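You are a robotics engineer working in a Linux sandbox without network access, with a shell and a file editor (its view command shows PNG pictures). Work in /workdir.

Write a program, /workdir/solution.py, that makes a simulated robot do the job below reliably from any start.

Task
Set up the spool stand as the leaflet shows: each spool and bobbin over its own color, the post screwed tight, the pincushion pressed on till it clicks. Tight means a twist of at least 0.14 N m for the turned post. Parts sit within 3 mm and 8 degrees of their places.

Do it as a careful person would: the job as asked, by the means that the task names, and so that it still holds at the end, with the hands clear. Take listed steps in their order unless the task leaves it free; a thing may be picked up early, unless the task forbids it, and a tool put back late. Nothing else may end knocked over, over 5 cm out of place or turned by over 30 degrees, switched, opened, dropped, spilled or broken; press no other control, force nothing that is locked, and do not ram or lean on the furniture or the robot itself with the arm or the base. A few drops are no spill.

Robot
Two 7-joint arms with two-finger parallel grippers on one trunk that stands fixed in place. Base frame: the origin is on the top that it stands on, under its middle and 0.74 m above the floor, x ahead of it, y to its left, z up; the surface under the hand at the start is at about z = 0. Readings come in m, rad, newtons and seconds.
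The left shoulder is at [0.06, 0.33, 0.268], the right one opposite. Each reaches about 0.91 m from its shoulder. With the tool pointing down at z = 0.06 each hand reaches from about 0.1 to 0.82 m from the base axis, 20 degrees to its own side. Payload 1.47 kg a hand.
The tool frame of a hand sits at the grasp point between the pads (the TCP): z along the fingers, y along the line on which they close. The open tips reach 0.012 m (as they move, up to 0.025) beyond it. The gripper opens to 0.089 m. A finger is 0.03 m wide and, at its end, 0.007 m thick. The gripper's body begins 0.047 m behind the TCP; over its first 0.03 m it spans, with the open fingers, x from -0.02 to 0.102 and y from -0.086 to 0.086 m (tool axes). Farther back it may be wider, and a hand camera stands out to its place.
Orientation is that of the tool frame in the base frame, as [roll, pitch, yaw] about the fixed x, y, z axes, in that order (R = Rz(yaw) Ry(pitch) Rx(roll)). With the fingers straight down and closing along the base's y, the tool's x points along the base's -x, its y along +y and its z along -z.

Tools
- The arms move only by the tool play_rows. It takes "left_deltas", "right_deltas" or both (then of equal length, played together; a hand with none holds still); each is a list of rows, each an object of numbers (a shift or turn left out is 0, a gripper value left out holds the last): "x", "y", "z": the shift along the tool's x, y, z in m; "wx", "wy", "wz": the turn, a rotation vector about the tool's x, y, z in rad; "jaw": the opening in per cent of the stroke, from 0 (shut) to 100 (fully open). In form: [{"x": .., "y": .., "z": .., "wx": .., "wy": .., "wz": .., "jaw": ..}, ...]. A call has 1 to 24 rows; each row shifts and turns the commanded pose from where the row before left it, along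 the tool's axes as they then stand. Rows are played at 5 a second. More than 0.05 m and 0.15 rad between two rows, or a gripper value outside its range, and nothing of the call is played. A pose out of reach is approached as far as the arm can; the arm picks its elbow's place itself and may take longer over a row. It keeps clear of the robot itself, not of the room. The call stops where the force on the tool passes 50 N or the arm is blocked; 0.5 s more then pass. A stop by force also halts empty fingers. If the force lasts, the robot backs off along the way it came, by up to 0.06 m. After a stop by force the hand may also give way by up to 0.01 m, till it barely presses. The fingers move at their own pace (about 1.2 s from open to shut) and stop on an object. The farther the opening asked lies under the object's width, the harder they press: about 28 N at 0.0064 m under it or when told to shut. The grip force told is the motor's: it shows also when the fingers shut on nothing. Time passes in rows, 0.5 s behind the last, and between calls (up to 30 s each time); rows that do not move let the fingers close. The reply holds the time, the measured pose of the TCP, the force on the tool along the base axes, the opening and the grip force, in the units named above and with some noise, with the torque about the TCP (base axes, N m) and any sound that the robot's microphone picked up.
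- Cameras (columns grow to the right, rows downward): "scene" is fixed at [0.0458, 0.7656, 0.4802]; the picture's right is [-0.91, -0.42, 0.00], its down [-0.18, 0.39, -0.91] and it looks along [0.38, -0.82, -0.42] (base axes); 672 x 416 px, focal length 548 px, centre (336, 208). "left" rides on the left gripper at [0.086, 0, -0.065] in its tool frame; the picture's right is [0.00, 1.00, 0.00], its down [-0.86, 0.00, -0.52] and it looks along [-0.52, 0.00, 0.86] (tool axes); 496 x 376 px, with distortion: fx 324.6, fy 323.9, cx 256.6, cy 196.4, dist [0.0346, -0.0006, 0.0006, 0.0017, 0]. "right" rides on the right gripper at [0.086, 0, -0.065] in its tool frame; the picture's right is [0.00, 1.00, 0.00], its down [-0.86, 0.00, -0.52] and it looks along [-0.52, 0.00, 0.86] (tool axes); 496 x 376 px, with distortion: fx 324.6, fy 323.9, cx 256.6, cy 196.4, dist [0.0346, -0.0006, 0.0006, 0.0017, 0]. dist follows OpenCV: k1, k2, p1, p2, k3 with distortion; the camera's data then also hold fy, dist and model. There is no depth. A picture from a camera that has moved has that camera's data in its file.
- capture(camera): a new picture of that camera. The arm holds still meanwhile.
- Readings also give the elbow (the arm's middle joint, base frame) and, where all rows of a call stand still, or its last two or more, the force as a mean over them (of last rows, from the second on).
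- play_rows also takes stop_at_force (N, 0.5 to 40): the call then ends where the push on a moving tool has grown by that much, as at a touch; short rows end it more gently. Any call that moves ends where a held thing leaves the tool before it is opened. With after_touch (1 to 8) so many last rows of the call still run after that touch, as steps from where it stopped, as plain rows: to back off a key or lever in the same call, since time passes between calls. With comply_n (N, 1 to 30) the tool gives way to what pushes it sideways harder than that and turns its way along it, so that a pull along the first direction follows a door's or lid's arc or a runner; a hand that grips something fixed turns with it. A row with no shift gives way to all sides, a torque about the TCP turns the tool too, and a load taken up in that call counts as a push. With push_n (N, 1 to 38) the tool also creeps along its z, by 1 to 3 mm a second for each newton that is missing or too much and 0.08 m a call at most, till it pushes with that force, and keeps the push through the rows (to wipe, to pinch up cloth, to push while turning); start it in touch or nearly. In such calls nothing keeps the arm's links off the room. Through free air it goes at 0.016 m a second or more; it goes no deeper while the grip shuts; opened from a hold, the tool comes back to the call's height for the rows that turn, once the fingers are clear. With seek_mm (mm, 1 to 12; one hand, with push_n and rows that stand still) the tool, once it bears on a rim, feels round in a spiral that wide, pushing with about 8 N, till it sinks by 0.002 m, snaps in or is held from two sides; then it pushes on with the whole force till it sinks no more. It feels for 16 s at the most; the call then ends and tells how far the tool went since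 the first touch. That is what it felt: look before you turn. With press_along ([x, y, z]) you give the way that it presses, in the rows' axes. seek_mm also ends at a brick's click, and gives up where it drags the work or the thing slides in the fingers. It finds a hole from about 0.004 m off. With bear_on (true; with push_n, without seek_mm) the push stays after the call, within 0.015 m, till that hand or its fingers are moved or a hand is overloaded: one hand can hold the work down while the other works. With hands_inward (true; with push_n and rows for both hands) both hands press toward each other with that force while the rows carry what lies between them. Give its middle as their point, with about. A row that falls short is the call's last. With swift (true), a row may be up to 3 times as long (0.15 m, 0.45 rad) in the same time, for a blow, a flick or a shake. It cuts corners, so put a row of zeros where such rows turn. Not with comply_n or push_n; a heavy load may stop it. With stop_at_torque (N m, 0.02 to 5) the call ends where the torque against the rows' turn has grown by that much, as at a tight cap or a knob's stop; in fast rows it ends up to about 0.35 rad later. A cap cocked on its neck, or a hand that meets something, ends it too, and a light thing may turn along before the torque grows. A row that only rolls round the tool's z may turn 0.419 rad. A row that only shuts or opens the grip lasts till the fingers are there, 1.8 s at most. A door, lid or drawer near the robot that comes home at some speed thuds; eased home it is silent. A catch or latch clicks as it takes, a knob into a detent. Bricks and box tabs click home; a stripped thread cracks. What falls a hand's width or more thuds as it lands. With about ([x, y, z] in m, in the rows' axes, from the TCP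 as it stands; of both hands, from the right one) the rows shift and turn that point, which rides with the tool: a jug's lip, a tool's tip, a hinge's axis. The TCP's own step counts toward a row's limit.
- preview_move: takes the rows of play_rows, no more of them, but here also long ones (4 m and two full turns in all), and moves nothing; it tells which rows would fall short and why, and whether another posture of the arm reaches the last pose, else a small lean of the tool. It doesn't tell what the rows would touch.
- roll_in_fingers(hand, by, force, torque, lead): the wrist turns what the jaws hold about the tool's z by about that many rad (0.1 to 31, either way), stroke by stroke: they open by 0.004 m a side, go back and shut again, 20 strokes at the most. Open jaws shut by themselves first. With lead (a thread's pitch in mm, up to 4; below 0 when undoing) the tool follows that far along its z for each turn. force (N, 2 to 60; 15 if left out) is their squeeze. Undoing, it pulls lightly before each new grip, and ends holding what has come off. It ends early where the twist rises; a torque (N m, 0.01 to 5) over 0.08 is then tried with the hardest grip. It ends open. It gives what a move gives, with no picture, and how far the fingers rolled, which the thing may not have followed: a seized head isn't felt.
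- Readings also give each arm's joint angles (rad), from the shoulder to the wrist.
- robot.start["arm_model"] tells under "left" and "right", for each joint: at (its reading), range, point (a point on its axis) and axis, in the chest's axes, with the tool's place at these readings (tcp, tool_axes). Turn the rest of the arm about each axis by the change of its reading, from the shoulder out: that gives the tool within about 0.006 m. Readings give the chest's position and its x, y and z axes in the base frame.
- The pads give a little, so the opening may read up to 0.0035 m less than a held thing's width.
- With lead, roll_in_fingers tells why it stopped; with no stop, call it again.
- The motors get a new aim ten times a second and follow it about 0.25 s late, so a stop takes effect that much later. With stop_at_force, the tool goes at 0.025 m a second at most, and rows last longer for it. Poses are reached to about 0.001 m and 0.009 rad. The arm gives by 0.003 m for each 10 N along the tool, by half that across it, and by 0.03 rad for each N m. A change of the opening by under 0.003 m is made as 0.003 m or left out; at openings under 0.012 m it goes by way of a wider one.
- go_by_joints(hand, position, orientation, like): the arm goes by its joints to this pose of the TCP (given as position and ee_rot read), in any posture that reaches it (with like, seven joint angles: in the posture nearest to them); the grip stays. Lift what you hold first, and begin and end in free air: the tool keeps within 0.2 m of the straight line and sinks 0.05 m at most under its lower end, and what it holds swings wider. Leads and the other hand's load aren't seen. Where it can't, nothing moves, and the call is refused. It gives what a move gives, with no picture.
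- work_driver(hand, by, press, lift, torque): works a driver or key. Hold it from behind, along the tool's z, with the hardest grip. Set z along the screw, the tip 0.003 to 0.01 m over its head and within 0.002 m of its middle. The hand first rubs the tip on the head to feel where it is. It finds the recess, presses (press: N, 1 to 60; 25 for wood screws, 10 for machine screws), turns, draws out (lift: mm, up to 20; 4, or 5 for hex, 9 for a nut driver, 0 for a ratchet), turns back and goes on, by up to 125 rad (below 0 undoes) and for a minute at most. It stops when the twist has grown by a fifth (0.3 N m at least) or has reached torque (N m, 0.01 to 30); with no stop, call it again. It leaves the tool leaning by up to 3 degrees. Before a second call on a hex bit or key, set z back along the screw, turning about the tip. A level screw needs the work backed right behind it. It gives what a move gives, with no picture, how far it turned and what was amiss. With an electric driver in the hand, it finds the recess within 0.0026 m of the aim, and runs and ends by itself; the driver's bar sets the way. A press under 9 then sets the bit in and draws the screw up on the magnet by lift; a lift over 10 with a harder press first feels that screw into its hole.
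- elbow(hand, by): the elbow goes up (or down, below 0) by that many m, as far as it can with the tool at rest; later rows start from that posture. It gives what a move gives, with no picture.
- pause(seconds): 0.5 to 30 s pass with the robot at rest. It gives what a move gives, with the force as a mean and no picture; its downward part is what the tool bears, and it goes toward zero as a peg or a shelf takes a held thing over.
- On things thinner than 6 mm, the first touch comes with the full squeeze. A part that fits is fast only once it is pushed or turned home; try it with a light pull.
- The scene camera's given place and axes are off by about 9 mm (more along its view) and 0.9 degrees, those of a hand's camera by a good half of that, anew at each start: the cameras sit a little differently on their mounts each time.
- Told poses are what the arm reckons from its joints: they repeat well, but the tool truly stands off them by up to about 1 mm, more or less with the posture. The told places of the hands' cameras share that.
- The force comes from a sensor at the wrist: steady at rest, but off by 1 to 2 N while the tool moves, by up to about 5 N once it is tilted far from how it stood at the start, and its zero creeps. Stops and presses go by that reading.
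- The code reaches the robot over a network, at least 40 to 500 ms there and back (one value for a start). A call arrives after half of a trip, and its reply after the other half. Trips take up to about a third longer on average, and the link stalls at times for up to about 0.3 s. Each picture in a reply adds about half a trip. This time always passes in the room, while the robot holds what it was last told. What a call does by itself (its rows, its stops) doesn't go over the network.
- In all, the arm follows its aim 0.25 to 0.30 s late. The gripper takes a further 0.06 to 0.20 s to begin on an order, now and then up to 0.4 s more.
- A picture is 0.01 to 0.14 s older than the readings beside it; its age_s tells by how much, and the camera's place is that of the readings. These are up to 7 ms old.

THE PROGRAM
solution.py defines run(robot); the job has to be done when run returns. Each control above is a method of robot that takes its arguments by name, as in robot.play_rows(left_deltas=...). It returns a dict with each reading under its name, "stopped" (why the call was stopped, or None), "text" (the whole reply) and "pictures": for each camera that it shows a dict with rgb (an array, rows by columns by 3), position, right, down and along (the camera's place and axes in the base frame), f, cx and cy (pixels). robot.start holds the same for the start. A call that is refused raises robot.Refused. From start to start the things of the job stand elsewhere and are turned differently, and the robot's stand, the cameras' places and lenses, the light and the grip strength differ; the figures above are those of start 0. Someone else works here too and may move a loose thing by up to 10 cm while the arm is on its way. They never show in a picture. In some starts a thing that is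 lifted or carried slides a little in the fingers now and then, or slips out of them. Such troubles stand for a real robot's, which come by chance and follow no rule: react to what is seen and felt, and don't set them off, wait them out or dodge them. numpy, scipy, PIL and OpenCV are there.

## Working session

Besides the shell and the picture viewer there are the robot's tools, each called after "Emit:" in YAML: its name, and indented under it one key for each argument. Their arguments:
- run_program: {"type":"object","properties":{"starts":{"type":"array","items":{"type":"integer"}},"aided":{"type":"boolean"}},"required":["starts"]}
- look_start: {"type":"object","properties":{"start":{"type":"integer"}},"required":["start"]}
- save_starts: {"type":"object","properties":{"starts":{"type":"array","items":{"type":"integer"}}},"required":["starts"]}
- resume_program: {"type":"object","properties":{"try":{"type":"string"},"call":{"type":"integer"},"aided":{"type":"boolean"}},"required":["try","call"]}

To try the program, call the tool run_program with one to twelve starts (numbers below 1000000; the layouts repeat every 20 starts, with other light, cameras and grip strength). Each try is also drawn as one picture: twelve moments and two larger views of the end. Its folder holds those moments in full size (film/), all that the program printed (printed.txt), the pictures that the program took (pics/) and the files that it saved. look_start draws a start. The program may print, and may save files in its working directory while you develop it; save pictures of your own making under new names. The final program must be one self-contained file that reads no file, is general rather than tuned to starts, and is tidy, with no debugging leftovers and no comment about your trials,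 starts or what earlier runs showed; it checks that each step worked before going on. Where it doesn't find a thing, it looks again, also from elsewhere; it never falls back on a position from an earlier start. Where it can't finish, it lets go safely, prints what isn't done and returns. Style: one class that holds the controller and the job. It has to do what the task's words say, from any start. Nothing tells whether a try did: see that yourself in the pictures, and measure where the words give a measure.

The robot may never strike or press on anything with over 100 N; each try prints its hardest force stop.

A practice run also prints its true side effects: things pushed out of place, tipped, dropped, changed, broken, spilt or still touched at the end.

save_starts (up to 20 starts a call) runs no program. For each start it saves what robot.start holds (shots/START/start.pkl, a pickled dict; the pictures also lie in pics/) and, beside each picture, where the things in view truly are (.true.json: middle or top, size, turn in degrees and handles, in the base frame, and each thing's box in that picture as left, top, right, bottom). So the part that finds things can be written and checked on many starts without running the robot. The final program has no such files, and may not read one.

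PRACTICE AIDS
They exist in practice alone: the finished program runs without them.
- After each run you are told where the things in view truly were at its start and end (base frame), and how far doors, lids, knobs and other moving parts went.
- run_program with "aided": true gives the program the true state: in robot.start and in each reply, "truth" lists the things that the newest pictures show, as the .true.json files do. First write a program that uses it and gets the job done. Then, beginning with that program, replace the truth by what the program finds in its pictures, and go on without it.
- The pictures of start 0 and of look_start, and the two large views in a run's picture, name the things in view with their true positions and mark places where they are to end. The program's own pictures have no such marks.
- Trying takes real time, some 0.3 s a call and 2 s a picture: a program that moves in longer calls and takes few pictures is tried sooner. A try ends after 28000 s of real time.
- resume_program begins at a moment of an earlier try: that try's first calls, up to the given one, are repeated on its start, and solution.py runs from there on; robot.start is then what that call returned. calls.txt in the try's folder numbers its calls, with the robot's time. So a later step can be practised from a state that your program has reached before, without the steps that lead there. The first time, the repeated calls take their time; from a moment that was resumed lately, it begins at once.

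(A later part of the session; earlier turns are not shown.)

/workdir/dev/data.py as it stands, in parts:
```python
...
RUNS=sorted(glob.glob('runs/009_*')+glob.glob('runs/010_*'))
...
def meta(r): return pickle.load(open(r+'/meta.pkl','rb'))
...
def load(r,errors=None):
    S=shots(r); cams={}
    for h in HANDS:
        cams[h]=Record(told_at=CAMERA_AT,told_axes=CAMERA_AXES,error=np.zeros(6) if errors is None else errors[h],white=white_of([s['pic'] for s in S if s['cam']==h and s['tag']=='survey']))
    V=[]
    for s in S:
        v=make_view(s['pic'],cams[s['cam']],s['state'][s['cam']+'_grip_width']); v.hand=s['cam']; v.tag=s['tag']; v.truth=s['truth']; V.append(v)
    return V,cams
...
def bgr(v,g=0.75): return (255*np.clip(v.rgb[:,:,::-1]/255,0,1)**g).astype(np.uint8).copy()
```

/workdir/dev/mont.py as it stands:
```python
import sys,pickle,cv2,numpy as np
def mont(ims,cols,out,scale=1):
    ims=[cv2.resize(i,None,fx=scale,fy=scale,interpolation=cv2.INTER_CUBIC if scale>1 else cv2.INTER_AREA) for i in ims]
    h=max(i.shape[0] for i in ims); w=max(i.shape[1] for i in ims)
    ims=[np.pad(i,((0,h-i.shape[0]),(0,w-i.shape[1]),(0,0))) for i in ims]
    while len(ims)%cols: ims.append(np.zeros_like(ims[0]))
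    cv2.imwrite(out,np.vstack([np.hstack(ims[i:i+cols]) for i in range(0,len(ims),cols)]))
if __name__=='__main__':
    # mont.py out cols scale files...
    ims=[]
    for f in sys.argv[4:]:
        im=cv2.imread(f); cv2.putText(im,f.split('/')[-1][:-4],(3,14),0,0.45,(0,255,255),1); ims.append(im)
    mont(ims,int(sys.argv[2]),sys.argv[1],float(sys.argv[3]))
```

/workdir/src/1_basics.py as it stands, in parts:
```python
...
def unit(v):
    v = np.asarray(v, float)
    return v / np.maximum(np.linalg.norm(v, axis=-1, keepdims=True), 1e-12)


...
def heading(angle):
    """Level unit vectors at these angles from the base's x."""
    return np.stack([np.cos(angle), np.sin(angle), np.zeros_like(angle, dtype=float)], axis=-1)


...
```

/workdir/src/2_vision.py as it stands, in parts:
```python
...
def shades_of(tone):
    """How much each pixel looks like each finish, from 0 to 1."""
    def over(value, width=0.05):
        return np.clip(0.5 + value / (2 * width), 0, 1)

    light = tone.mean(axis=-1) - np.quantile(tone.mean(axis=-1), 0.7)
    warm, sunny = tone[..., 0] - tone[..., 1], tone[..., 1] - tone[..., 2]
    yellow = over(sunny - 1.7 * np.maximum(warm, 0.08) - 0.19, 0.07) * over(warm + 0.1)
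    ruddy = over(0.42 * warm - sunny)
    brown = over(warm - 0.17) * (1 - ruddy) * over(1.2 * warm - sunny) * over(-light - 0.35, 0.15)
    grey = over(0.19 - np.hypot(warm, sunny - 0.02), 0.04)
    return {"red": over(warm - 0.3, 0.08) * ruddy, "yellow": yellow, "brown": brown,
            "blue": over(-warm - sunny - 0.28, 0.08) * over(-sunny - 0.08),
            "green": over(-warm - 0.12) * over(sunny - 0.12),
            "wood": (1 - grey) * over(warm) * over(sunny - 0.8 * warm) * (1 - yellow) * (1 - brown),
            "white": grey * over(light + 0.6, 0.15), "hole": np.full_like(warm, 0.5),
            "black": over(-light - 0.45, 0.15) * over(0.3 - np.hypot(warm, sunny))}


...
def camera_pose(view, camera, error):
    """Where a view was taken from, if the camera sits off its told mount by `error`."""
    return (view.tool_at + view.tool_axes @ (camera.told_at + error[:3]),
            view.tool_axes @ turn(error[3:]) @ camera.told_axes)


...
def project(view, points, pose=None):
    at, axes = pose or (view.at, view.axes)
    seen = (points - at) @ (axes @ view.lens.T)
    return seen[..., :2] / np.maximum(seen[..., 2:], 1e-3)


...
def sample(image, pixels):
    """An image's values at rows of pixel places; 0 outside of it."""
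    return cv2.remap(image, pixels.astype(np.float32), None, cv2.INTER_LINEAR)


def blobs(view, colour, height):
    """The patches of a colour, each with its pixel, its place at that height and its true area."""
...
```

View /workdir/v/a.png

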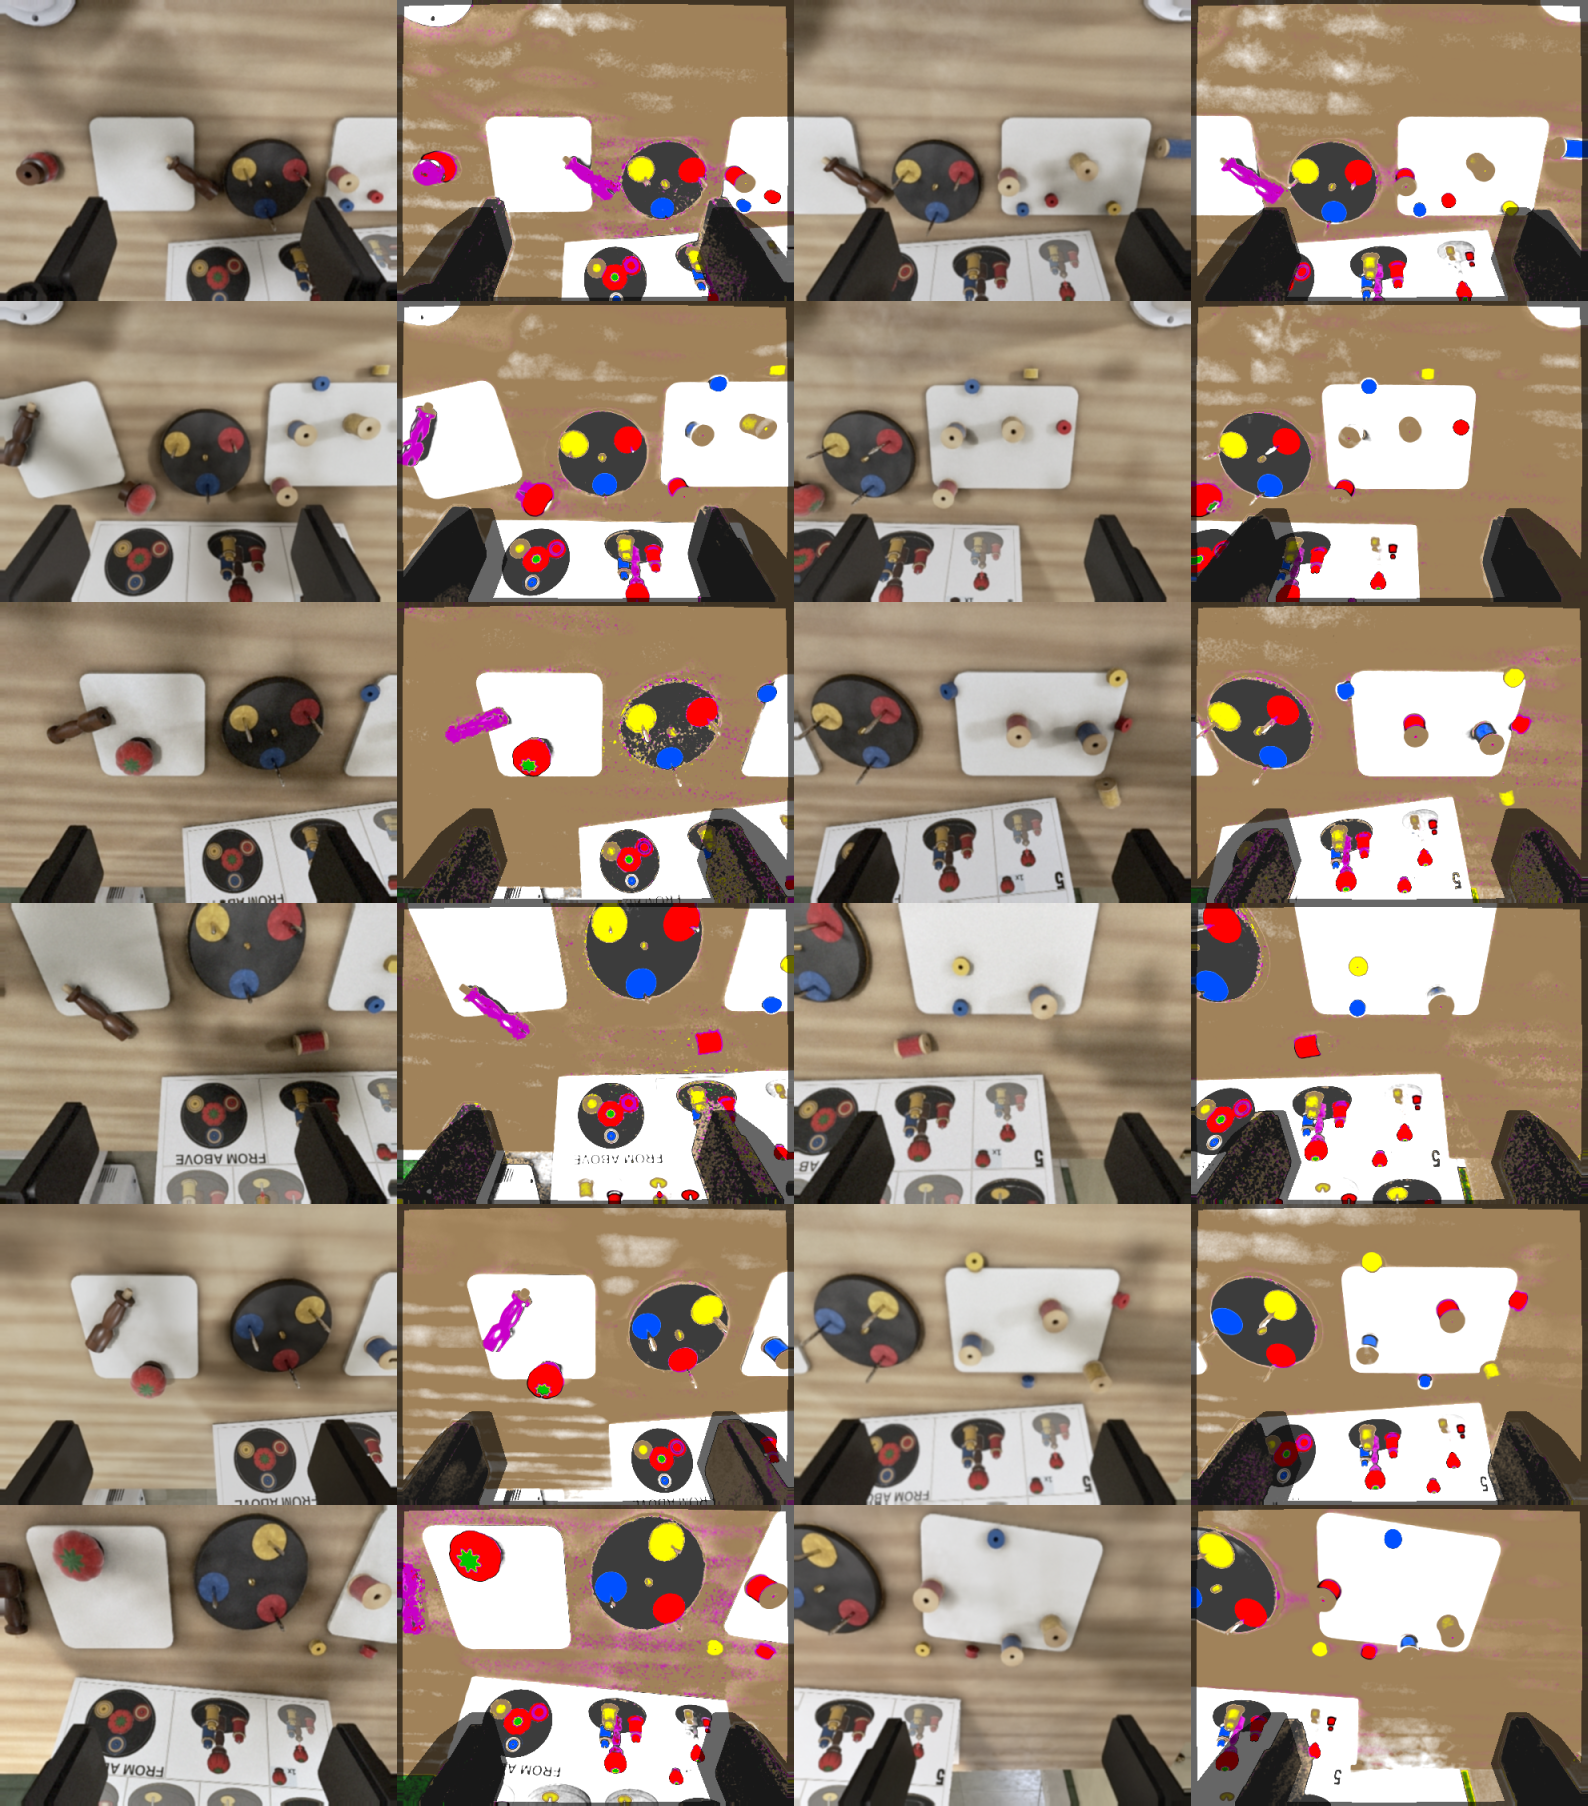

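View /workdir/v/b.png

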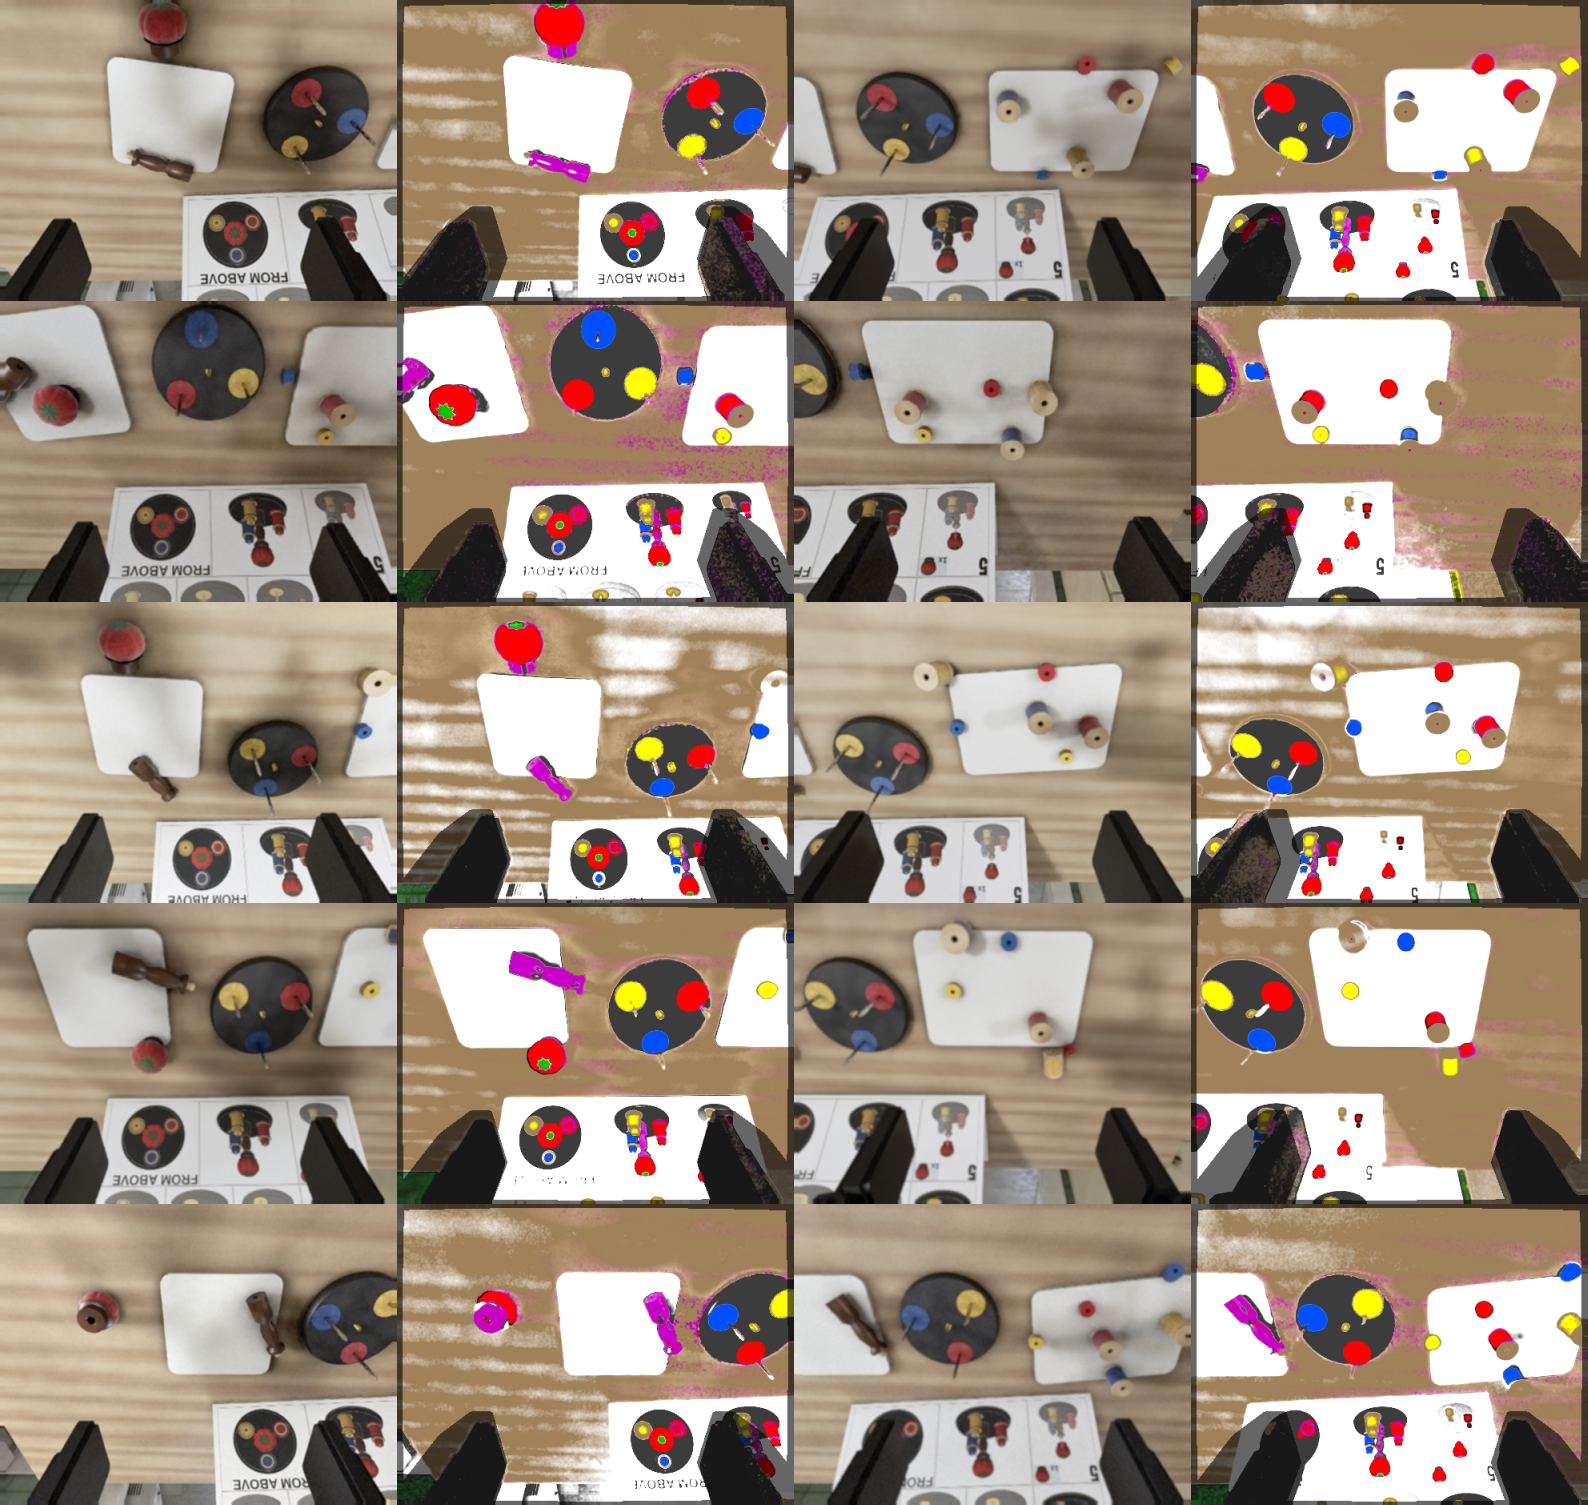

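```bash
cd /workdir && cat >> src/2_vision.py <<'E'
def edge_offsets(image, pixels, normals, reach):
    """How far along each normal the strongest near edge lies, and how strong it is."""
    steps = np.arange(-reach - 1, reach + 1.01, 0.25)
    profile = sample(image, pixels[:, None] + normals[:, None] * steps[:, None])
    drop, steps = profile[:, :-8] - profile[:, 8:], steps[4:-4]
    drop = np.linalg.norm(drop, axis=-1) if drop.ndim == 3 else drop
    peak = np.argmax(drop * (1 - 0.5 * (steps / reach) ** 2), axis=1)
    strength = drop[np.arange(len(peak)), peak]
    weight = np.maximum(drop - 0.7 * strength[:, None], 0) * (np.abs(steps - steps[peak, None]) < 1.3)
    summit = strength >= np.maximum(*(drop[np.arange(len(peak)), np.clip(peak + k, 0, len(steps) - 1)] for k in (-3, 3)))
    inside = (peak > 0) & (peak < len(steps) - 1) & (summit | (reach > 4))
    return weight @ steps / (weight.sum(axis=1) + 1e-9), np.maximum(strength, 0) * inside


def pad_places(base):
    """The middles of the base's pads, in the order of COLOURS."""
    angles = base.yaw + base.order * np.arange(3) * 2 * np.pi / 3
    return base.at + PAD_RING * heading(angles) + PAD_TOP * UP


def spot_base(view):
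    """The base as one view shows it: three pads of the right size and spacing on a black disc."""
    def is_pad(blob):
        return 0.45 < blob.area / (np.pi * PAD_RADIUS ** 2) < 1.7

    best = None
    for pads in product(*(filter(is_pad, blobs(view, colour, PAD_TOP)) for colour in COLOURS)):
        places = np.array([pad.at for pad in pads])
        spokes = places - places.mean(axis=0)
        if np.abs(np.linalg.norm(spokes, axis=1) - PAD_RING).max() > 0.008:
            continue
        order = np.sign(np.cross(spokes[0], spokes[1])[2])
        yaw = np.angle(np.sum((spokes[:, 0] + 1j * spokes[:, 1]) * np.exp(-2j * np.pi / 3 * order * np.arange(3))))
        between = places.mean(axis=0) - spokes * np.linspace(0.3, 1.35, 8)[:, None, None]
        pixels = project(view, between)
        plain = 1 - np.mean(sum(sample(view.shade[finish], pixels) for finish in ("wood", *COLOURS)))
        if plain > 0.6 and (best is None or plain > best.plain):
            best = Record(at=places.mean(axis=0) * [1, 1, 0], yaw=yaw, order=order, plain=plain,
                          pixels=np.array([pad.pixel for pad in pads]))
    return best


def pad_rims(base, swell=0.0):
    ring = (PAD_RADIUS + swell) * heading(np.linspace(0, 2 * np.pi, 48, endpoint=False))
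    return pad_places(base)[:, None] + ring


def measure_rims(view, pixels, reach):
    """The pads' edges near their expected pixels: where they are, their normals and their weights."""
    red, green, blue = np.moveaxis(view.rgb, -1, 0)
    tangents = np.roll(pixels, -1, axis=1) - np.roll(pixels, 1, axis=1)
    normals = unit(tangents[..., ::-1] * [1, -1])
    normals *= np.sign(np.sum(normals * (pixels - pixels.mean(axis=1, keepdims=True)), axis=-1, keepdims=True))
    offsets, strength = np.moveaxis([edge_offsets(contrast, *rim, reach) for contrast, *rim in
                                     zip((red - green, (red + green) / 2 - blue, blue - red), pixels, normals)], 1, 0)
    usual = np.maximum(np.quantile(strength, 0.75, axis=1, keepdims=True), 6.0)
    return pixels + normals * offsets[..., None], normals, (strength > 0.5 * usual) * sample(view.clear, pixels)


def moved_base(base, change):
    return Record(at=base.at + [change[0], change[1], 0], yaw=base.yaw + change[2] / PAD_RING, order=base.order)


def calibrate(views, camera):
    """Find how a camera truly sits, from its views of the base. Gives the base and the misfit in pixels."""
    spotted = [(view, seen) for view, seen in ((view, spot_base(view)) for view in views) if seen]
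    base = spotted[-1][1]
    spotted = [(view, seen) for view, seen in spotted if np.linalg.norm(seen.at - base.at) < 0.03]
    spread = np.array([0.007] * 3 + [0.012] * 3)

    def middle_misfit(x):
        return np.concatenate([(project(view, pad_places(moved_base(base, x[6:])), camera_pose(view, camera, x[:6]))
                                - seen.pixels).ravel() for view, seen in spotted] + [x[:6] / spread])

    def rim_pixels(view, x):
        return project(view, pad_rims(moved_base(base, x[6:]), x[9]), camera_pose(view, camera, x[:6]))

    def rim_misfit(x):
        return np.concatenate([(np.sum((rim_pixels(view, x) - edge) * normal, axis=-1) * weight)[weight > 0]
                               for (view, _), (edge, normal, weight) in zip(spotted, rims)] + [x[:6] / spread])

    x = least_squares(middle_misfit, np.zeros(10), loss="soft_l1", x_scale=1e-3).x
    for reach in (6, 3, 2):
        rims = [measure_rims(view, rim_pixels(view, x), reach) for view, _ in spotted]
        fit = least_squares(rim_misfit, x, loss="cauchy", f_scale=reach / 3, x_scale=1e-3)
        x = fit.x
    camera.error = x[:6]
    return moved_base(base, x[6:]), np.median(np.abs(fit.fun)), len(spotted), x


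E
cat > dev/t2.py <<'E'
exec(open('dev/data.py').read())
ERR={}
for r in RUNS:
    V,c=load(r); T=meta(r)['T']; ERR[r]={}
    for h in HANDS:
        for tags in (('cal',),('survey','cal')):
            vs=[v for v in V if v.hand==h and v.tag in tags]; t=time.time()
            b,mis,n,x=calibrate(vs,c[h])
            print(r[-7:],h[0],len(vs),n,'mis %.2f'%mis,'err',np.round(x[:3]*1e3,1),np.round(np.degrees(x[3:6]),2),'swell %.2f'%(x[9]*1e3),'base',np.round((b.at-T['spool stand base']['centre'])[:2]*1e3,1),'yaw %.1f'%np.degrees(b.yaw),T['spool stand base']['yaw'],b.order,'%.1fs'%(time.time()-t))
            if len(tags)==1: ERR[r][h]=x[:6]
pickle.dump(ERR,open('v/err.pkl','wb'))
E
python dev/t2.py
```

```text
start24 l 5 5 mis 0.14 err [-8.2 -4.   1.8] [-0.15  0.52  0.01] swell -0.11 base [0.8 0.7] yaw 118.5 -91.0 1.0 0.1s
start24 l 8 7 mis 0.14 err [-7.  -4.3  2.9] [-0.11  0.12 -0.24] swell -0.10 base [0.6 0.7] yaw 118.8 -91.0 1.0 0.2s
start24 r 5 5 mis 0.12 err [  0.9  -1.8 -11.5] [-0.19  0.06 -0.16] swell -0.09 base [0.3 0.7] yaw 118.5 -91.0 1.0 0.1s
start24 r 8 7 mis 0.11 err [  0.7  -1.9 -11.8] [-0.13  0.13 -0.34] swell -0.07 base [0.4 0.7] yaw 118.7 -91.0 1.0 0.2s
start28 l 5 5 mis 0.13 err [-0.3  5.8 -3.2] [-0.17  0.35 -0.41] swell -0.14 base [-1.7  1.2] yaw 124.3 -86.0 1.0 0.2s
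start28 l 8 7 mis 0.16 err [ 0.9  6.2 -2.5] [-0.09  0.02 -0.36] swell -0.13 base [-1.8  1.3] yaw 124.3 -86.0 1.0 0.2s
start28 r 5 5 mis 0.11 err [-3.9  6.7 -1.9] [ 0.09  0.03 -0.03] swell -0.10 base [-1.  0.] yaw 124.6 -86.0 1.0 0.2s
start28 r 8 8 mis 0.12 err [-3.2  6.3 -1.5] [-0.06 -0.16  0.02] swell -0.09 base [-1. -0.] yaw 124.5 -86.0 1.0 0.2s
start22 l 5 5 mis 0.17 err [-0.7 -2.6  5.9] [-0.03  0.22  0.05] swell -0.16 base [0.8 0. ] yaw 126.5 -83.0 1.0 0.1s
start22 l 8 6 mis 0.18 err [-0.8 -1.9  5.8] [0.2  0.24 0.05] swell -0.14 base [0.8 0.1] yaw 126.6 -83.0 1.0 0.2s
start22 r 5 5 mis 0.15 err [ 0.9 -2.5  4.1] [-0.13  0.43 -1.12] swell -0.19 base [0.7 0.9] yaw 127.3 -83.0 1.0 0.2s
start22 r 8 7 mis 0.14 err [ 0.6 -1.2  4. ] [-0.12  0.5  -0.5 ] swell -0.19 base [0.7 0.9] yaw 126.7 -83.0 1.0 0.2s
start25 l 5 5 mis 0.28 err [-6.  -0.3  0.9] [-0.18  0.5   0.06] swell -0.16 base [1.5 0. ] yaw 120.5 -89.0 1.0 0.1s
start25 l 8 6 mis 0.24 err [-5.5 -0.6  1.4] [-0.07  0.3  -0.3 ] swell -0.15 base [1.5 0. ] yaw 120.9 -89.0 1.0 0.2s
start25 r 5 5 mis 0.15 err [-2.6  3.7 -4.7] [ 0.03 -0.42 -0.22] swell -0.16 base [0.3 0. ] yaw 121.0 -89.0 1.0 0.1s
start25 r 8 7 mis 0.14 err [-2.6  4.2 -4.6] [ 0.12 -0.46 -0.12] swell -0.16 base [0.3 0. ] yaw 121.0 -89.0 1.0 0.2s
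start26 l 5 5 mis 0.22 err [-3.8  5.8  2.7] [-0.29  0.06 -0.15] swell -0.13 base [-0.8  0.7] yaw 16.8 167.0 1.0 0.1s
start26 l 8 7 mis 0.23 err [-3.2  4.8  2.9] [-0.34 -0.09 -0.59] swell -0.07 base [-0.8  0.6] yaw 17.2 167.0 1.0 0.2s
start26 r 5 5 mis 0.18 err [-5.4  2.4  6. ] [-0.27  0.47 -0.03] swell -0.17 base [ 0.6 -0.3] yaw 16.9 167.0 1.0 0.1s
start26 r 8 7 mis 0.17 err [-5.   1.8  6.4] [-0.39  0.31 -0.16] swell -0.19 base [ 0.6 -0.3] yaw 17.0 167.0 1.0 0.2s
start29 l 5 5 mis 0.15 err [ 6.3 -3.5 -7.7] [-0.56 -0.27  1.01] swell -0.11 base [-0.4  0.2] yaw 40.0 -170.0 1.0 0.1s
start29 l 8 5 mis 0.15 err [ 6.3 -3.5 -7.7] [-0.56 -0.27  1.01] swell -0.11 base [-0.4  0.2] yaw 40.0 -170.0 1.0 0.1s
start29 r 5 5 mis 0.15 err [-2.3 -3.4  5.3] [-0.08  0.08 -0.11] swell -0.13 base [0.2 0.6] yaw 40.4 -170.0 1.0 0.1s
start29 r 8 7 mis 0.17 err [-2.3 -3.   5.7] [ 0.05  0.02 -0.11] swell -0.15 base [0.1 0.7] yaw 40.4 -170.0 1.0 0.2s
start30 l 5 5 mis 0.22 err [ 4.3  4.  -3.4] [-0.05 -0.02 -0.12] swell -0.17 base [0.7 0.6] yaw -149.4 0.0 1.0 0.1s
start30 l 8 7 mis 0.18 err [ 4.9  4.5 -3.1] [-0.07 -0.21  0.16] swell -0.15 base [0.7 0.6] yaw -149.7 0.0 1.0 0.2s
start30 r 5 5 mis 0.21 err [-1.4  5.   6.4] [-0.25 -0.61  0.52] swell -0.21 base [0.6 1.4] yaw -150.2 0.0 1.0 0.1s
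start30 r 8 7 mis 0.27 err [-2.7  5.3  6. ] [-0.09 -0.24  0.43] swell -0.25 base [0.7 1.5] yaw -150.0 0.0 1.0 0.2s
start31 l 5 5 mis 0.18 err [-5.4 -2.   5.3] [-0.18  0.19  0.53] swell -0.19 base [-1.  -0.1] yaw -49.8 101.0 1.0 0.2s
start31 l 8 5 mis 0.18 err [-5.4 -2.   5.3] [-0.18  0.19  0.53] swell -0.19 base [-1.  -0.1] yaw -49.8 101.0 1.0 0.1s
start31 r 4 3 mis 0.21 err [ 1.4 -5.9  1.6] [ 0.36 -0.09 -2.69] swell -0.12 base [ 0.6 -1.2] yaw -46.6 101.0 1.0 0.1s
start31 r 7 5 mis 0.20 err [ 3.6 -1.9  2.3] [-0.64 -0.67  0.97] swell -0.10 base [ 0.6 -1.2] yaw -50.5 101.0 1.0 0.2s
start33 l 5 5 mis 0.22 err [-4.4  4.4  1.5] [-0.41 -0.16  0.3 ] swell -0.14 base [0.3 0.6] yaw 110.4 -99.0 1.0 0.2s
start33 l 8 7 mis 0.22 err [-4.8  4.3  1.4] [-0.29 -0.05  0.02] swell -0.12 base [0.3 0.6] yaw 110.8 -99.0 1.0 0.2s
start33 r 5 5 mis 0.21 err [ 3.3 -3.  -3.5] [ 0.02 -0.35 -0.76] swell -0.16 base [ 0.2 -0.5] yaw 111.8 -99.0 1.0 0.1s
start33 r 8 7 mis 0.28 err [ 3.1 -1.9 -4.3] [ 0.32 -0.19 -0.72] swell -0.12 base [ 0.2 -0.5] yaw 111.9 -99.0 1.0 0.2s
start36 l 5 5 mis 0.25 err [  6.5  -1.5 -14.4] [ 0.19 -0.13  0.49] swell -0.11 base [-0.8  0.4] yaw 119.1 -90.0 1.0 0.1s
start36 l 8 6 mis 0.24 err [  6.4  -2.3 -14.7] [ 0.31 -0.06 -0.08] swell -0.07 base [-0.7  0.4] yaw 119.7 -90.0 1.0 0.2s
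start36 r 5 5 mis 0.15 err [ 3.7 -0.3 -3.4] [-0.38 -0.1  -0.01] swell -0.06 base [-0.5 -0.2] yaw 119.8 -90.0 1.0 0.1s
start36 r 8 7 mis 0.13 err [ 4.2 -0.3 -3. ] [-0.45 -0.28  0.07] swell -0.05 base [-0.6 -0.2] yaw 119.7 -90.0 1.0 0.2s
start38 l 5 5 mis 0.20 err [ 4.8 -1.  -5. ] [ 0.05 -0.1   0.59] swell -0.03 base [-0.   0.5] yaw 14.1 164.0 1.0 0.1s
start38 l 8 7 mis 0.19 err [ 4.9 -1.  -4.8] [ 0.19 -0.17  0.4 ] swell -0.01 base [-0.   0.5] yaw 14.4 164.0 1.0 0.2s
start38 r 5 5 mis 0.12 err [ 4.  -0.8 -2.3] [-0.21 -0.08 -0.12] swell -0.16 base [-0.3  0.4] yaw 14.5 164.0 1.0 0.1s
start38 r 8 7 mis 0.15 err [ 3.8 -0.1 -2. ] [-0.09 -0.05  0.04] swell -0.19 base [-0.3  0.5] yaw 14.4 164.0 1.0 0.2s
```

```bash
cd /workdir && python - <<'E'
import re
s=open('src/2_vision.py').read()
s=s.replace("grey = over(0.19 - np.hypot(warm, sunny - 0.02), 0.04)","grey = over(0.14 - np.hypot(warm, sunny - 0.02), 0.04)")
open('src/2_vision.py','w').write(s)
E
cat >> src/2_vision.py <<'E'
def paleness_map(views, height):
    """The table from above in 2 mm cells: up to 1 where it is white at this height, down to -1 where wood."""
    grid = np.stack([*np.meshgrid(np.arange(0, 0.8, 0.002), np.arange(-0.7, 0.7, 0.002), indexing="ij"),
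                     np.full((400, 700), height)], axis=-1)
    total, weight = np.zeros((2, 400, 700), np.float32)
    for view in views:
        pixels = project(view, grid)
        total += sample((view.shade["white"] - view.shade["wood"]) * view.clear, pixels)
        weight += sample(view.clear, pixels)
    return Record(grid=grid, pale=total / np.maximum(weight, 1))


def find_sheet(chart, size, yaws, open_behind=False):
    """The white rectangle of this size with wood round it, taken out of the chart once found."""
    def template(x, y):
        outside = np.maximum(np.abs(x) - size[0] / 2, np.abs(y) - size[1] / 2)
        border = (outside > 0) & (outside < 0.012) & ~(open_behind & (x > 0.03 - size[0] / 2))
        return (outside <= 0) * np.where(outside > -0.012, 1.0, 0.25) - border

    def local(points, yaw):
        return points @ heading(yaw), points @ heading(yaw + np.pi / 2)

    def match(yaw, pale, cells):
        reach = int((np.hypot(*size) / 2 + 0.015) / 0.002 / cells)
        window = np.moveaxis(np.mgrid[-reach:reach + 1, -reach:reach + 1, 0:1][..., 0], 0, -1) * 0.002 * cells
        kernel = template(*local(window, yaw)).astype(np.float32)
        score = cv2.filter2D(pale, -1, kernel, borderType=cv2.BORDER_CONSTANT) / np.abs(kernel).sum()
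        return score.max(), yaw, chart.grid[::cells, ::cells][np.unravel_index(score.argmax(), score.shape)]

    rough = max((match(yaw, cv2.blur(chart.pale, (3, 3))[::3, ::3], 3) for yaw in yaws), key=lambda found: found[0])
    score, yaw, at = max((match(rough[1] + step, chart.pale, 1) for step in np.linspace(-0.06, 0.06, 9)),
                         key=lambda found: found[0])
    x, y = local(chart.grid - at, yaw)
    chart.pale[(np.abs(x) < size[0] / 2 + 0.01) & (np.abs(y) < size[1] / 2 + 0.01)] = 0
    return Record(at=at * [1, 1, 0], yaw=yaw, size=size, score=score)


E
cat > dev/t3.py <<'E'
exec(open('dev/data.py').read())
ERR=pickle.load(open('v/err.pkl','rb')); ims=[]
for r in RUNS:
    V,c=load(r,ERR[r]); T=meta(r)['T']; t=time.time()
    vs=[v for v in V if v.tag=='survey']
    ch=paleness_map(vs,0.006); ims.append(cv2.cvtColor((127+127*ch.pale[::-1,::-1]).astype(np.uint8),cv2.COLOR_GRAY2BGR))
    out=[]
    for size,n in zip(BOARD_SIZES,('quilting thread board','pincushion board')):
        b=find_sheet(ch,size,np.arange(0,np.pi,0.09)); out+=[np.round((b.at-T[n]['centre'])[:2]*1e3),round((np.degrees(b.yaw)-T[n]['yaw']+45)%90-45,1),round(float(b.score),2)]
    b=find_sheet(ch,(0.08,0.42),np.arange(-0.7,0.7,0.07),True); n='spool stand leaflet'
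    y=np.radians(T[n]['yaw']+90); d=b.at-T[n]['centre']
    print(r[-7:],*out,'| leaf front %.1f side %.1f yaw %.1f score %.2f'%(d@heading(y)*1e3-40,d@heading(y+np.pi/2)*1e3,np.degrees(b.yaw-y),b.score),'%.1fs'%(time.time()-t))
mont(ims,3,'v/a.png',0.7)
E
python dev/t3.py
```

```text
start24 [0. 0.] 1.1 0.8 [0. 0.] 0.0 0.86 | leaf front -99.2 side 0.2 yaw -0.1 score 0.66 0.7s
start28 [-2.  0.] -0.6 0.82 [-2. -1.] -0.8 0.84 | leaf front -100.0 side 2.0 yaw 0.1 score 0.67 0.7s
start22 [0. 0.] -0.6 0.79 [0. 2.] 0.9 0.82 | leaf front -98.7 side 1.2 yaw 0.3 score 0.71 0.7s
start25 [0. 0.] -0.6 0.84 [-1.  1.] 1.0 0.86 | leaf front -97.1 side -1.0 yaw 0.3 score 0.65 0.8s
start26 [0. 0.] 0.2 0.79 [0. 0.] 0.0 0.78 | leaf front -99.5 side -1.8 yaw -0.3 score 0.69 0.7s
start29 [-2.  1.] -0.2 0.76 [0. 0.] 0.0 0.84 | leaf front 112.1 side 238.3 yaw 7.0 score 0.62 0.7s
start30 [0. 0.] 0.2 0.76 [0. 2.] 0.6 0.81 | leaf front -96.0 side 1.0 yaw 0.3 score 0.68 0.7s
start31 [-4.  0.] -1.5 0.62 [ 5. -5.] 2.5 0.77 | leaf front -103.0 side -1.9 yaw 3.0 score 0.60 0.7s
start33 [1. 0.] -0.3 0.75 [ 0. -2.] 0.4 0.79 | leaf front -98.0 side 0.0 yaw -0.1 score 0.69 0.7s
start36 [0. 0.] -0.6 0.78 [0. 0.] 0.0 0.82 | leaf front -100.0 side -2.0 yaw 0.0 score 0.69 0.7s
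start38 [ 0. -1.] -0.6 0.71 [0. 0.] 0.0 0.79 | leaf front -100.1 side 0.1 yaw 0.2 score 0.70 0.7s
```

View /workdir/v/a.png

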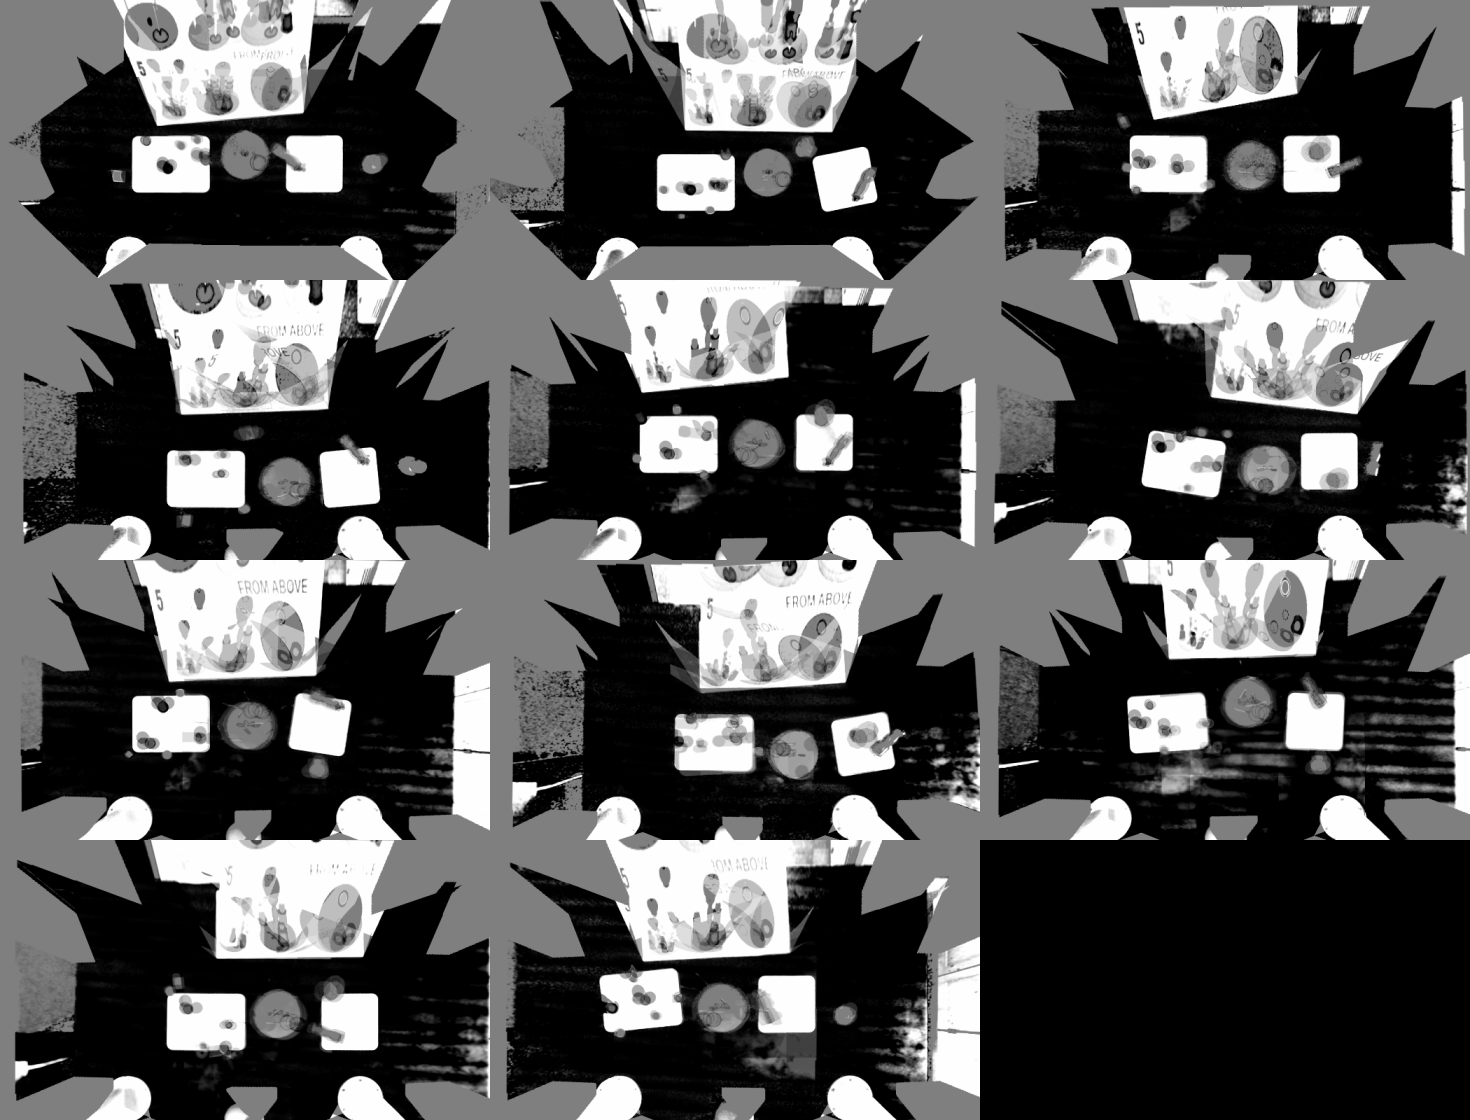

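```bash
cd /workdir && cat > dev/t4.py <<'E'
exec(open('dev/data.py').read())
ERR=pickle.load(open('v/err.pkl','rb')); ims=[]
for r in (RUNS[1],RUNS[3],RUNS[7],RUNS[9]):
    V,c=load(r,ERR[r]); T=meta(r)['T']; L=T['spool stand leaflet']; y=np.radians(L['yaw']+90); foot=np.array(L['centre'])*[1,1,0]-0.0965*heading(y)
    for v in [v for v in V if v.tag=='survey'][0:6:1]:
        im=bgr(v)
        for lean,col in ((20,(0,0,255)),(28,(0,255,0)),(36,(255,0,0))):
            up=np.tan(np.radians(lean))*heading(y)+UP
            for s in (-1,1):
                P=foot+s*0.21*heading(y+np.pi/2)+np.linspace(0,0.265,30)[:,None]*up
                P=P[(P-v.at)@v.axes[:,2]>0.02]
                for u in project(v,P): cv2.circle(im,tuple(np.clip(u,-999,999).astype(int).tolist()),1,col,-1)
        ims.append(im)
mont([ims[i] for i in (0,2,3,5,6,8,9,11,18,20,21,23)],4,'v/a.png',0.85)
E
python dev/t4.py
```

```text
(no output)
```

View /workdir/v/a.png

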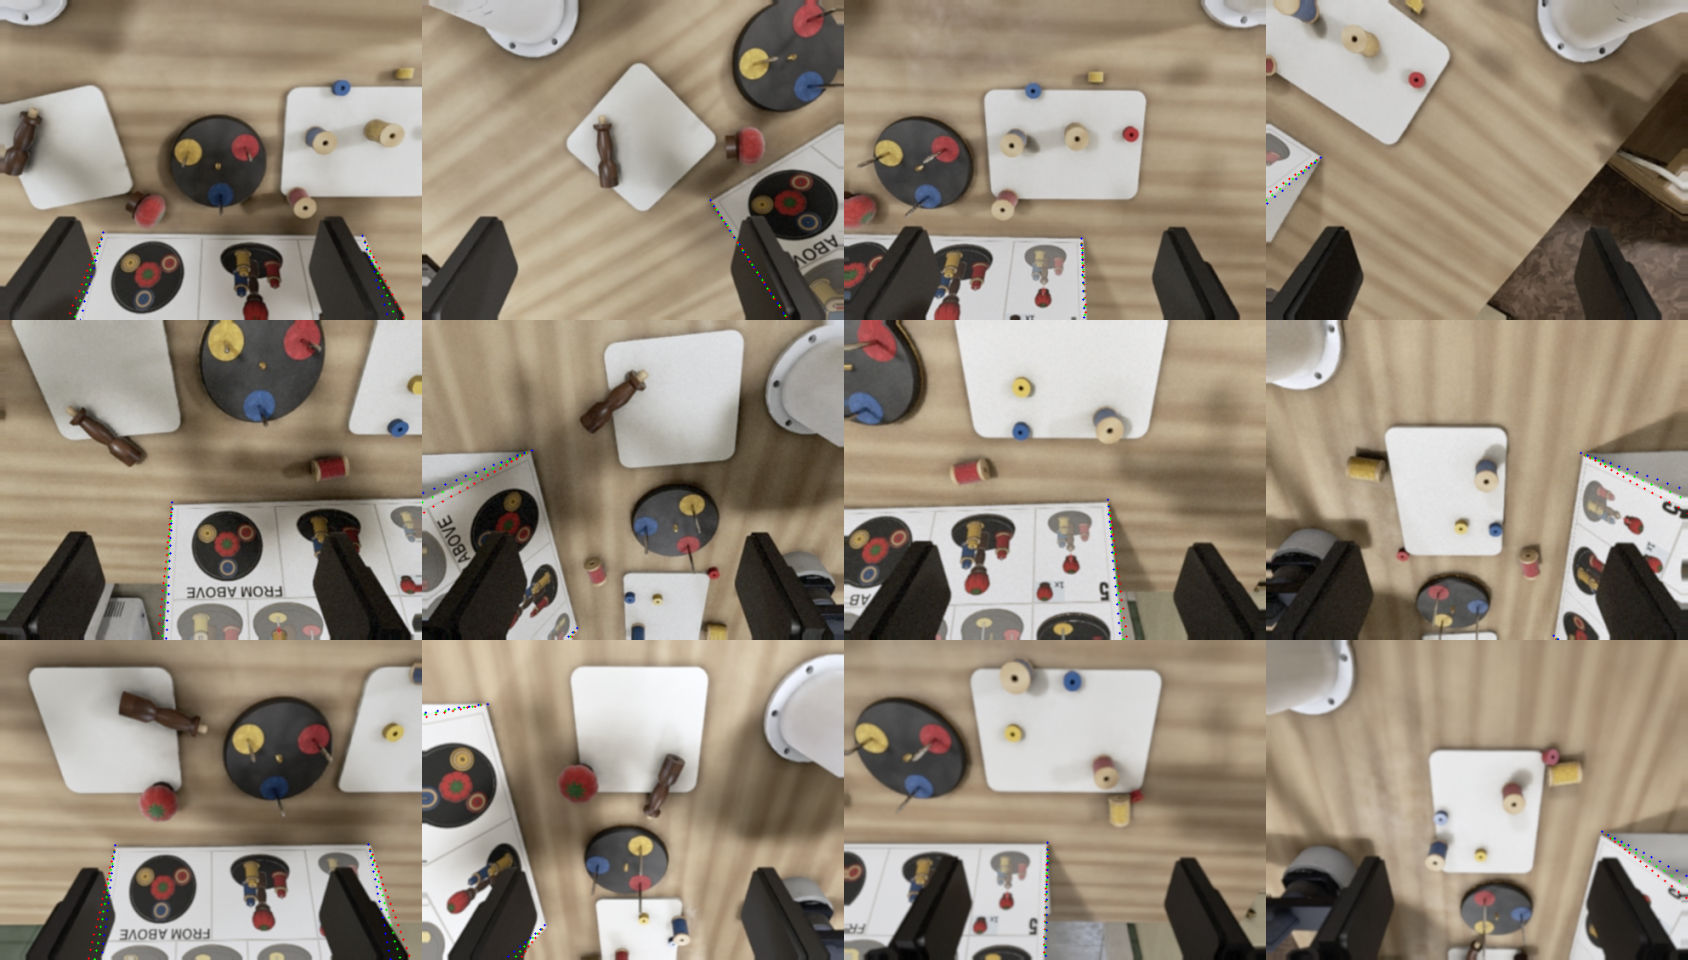

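```bash
cd /workdir && cat > dev/t5.py <<'E'
exec(open('dev/data.py').read())
ERR=pickle.load(open('v/err.pkl','rb')); 
D={c:[] for c in COLOURS}; W=[]; crops=[]
for r in RUNS:
    V,c=load(r,ERR[r]); T=meta(r)['T']
    for v in V:
        tone=np.log(v.rgb+8)
        if v.tag=='survey':
            g=np.stack([*np.meshgrid(np.arange(0.14,0.2,0.004),np.arange(-0.2,0.2,0.004)),np.zeros((100,len(np.arange(0.14,0.2,0.004))))],-1); u=project(v,g); ok=sample(v.clear,u)>0.99
            t=sample(tone,u)[ok]
            if len(t): W.append(np.c_[t[:,0]-t[:,1],t[:,1]-t[:,2]])
        for col in COLOURS:
            t=T[col+' quilting spool']
            if t['tilt']>2: continue
            at=np.array(t['centre']); m=KINDS['spool'].fine; s=(m.finish=='own')&(m.faces[:,2]<0.004)&(m.faces[:,2]>-0.015)
            P=at+m.faces[s]; way=unit(v.at-P); n=unit(m.area[s]); lev=unit(way*[1,1,0]); s2=np.sum(n*lev,1)>0.75
            u=project(v,P[s2])[None]; ok=sample(v.clear,u)[0]>0.99
            if ok.mean()<0.9: continue
            tt=sample(tone,u)[0][ok]; el=np.degrees(np.arcsin(way[:,2].mean()))
            D[col].append((el,np.median(tt[:,0]-tt[:,1]),np.median(tt[:,1]-tt[:,2]),np.linalg.norm(v.at-at)))
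W=np.vstack(W); 
for k in (1.2,1.4,1.7,2.0): print(k,'wood disc quantiles',np.round(np.quantile(W[:,1]-k*W[:,0],[.02,.5,.9,.98,.995]),2))
print('wood u,v',np.round(np.quantile(W,[.02,.5,.98],axis=0).T,2))
for col in COLOURS:
    A=np.array(D[col])
    for lo,hi in ((0,45),(45,55),(55,62),(62,68),(68,75),(75,82)):
        a=A[(A[:,0]>=lo)&(A[:,0]<hi)]
        if len(a): print(col,lo,hi,len(a),'u',np.round(np.quantile(a[:,1],[.1,.5,.9]),2),'v',np.round(np.quantile(a[:,2],[.1,.5,.9]),2),'v-1.7u',np.round(np.quantile(a[:,2]-1.7*a[:,1],[.1,.5,.9]),2))
E
python dev/t5.py
```

```text
Traceback (most recent call last):
  File "/workdir/dev/t5.py", line 17, in <module>
    u=project(v,P[s2])[None]; ok=sample(v.clear,u)[0]>0.99
                                 ~~~~~~^^^^^^^^^^^
  File "src/2_vision.py", line 90, in sample
    return cv2.remap(image, pixels.astype(np.float32), None, cv2.INTER_LINEAR)
           ~~~~~~~~~^^^^^^^^^^^^^^^^^^^^^^^^^^^^^^^^^^^^^^^^^^^^^^^^^^^^^^^^^^
cv2.error: OpenCV(4.12.0) /io/opencv/modules/imgproc/src/imgwarp.cpp:1703: error: (-215:Assertion failed) !_map1.empty() in function 'remap'
```

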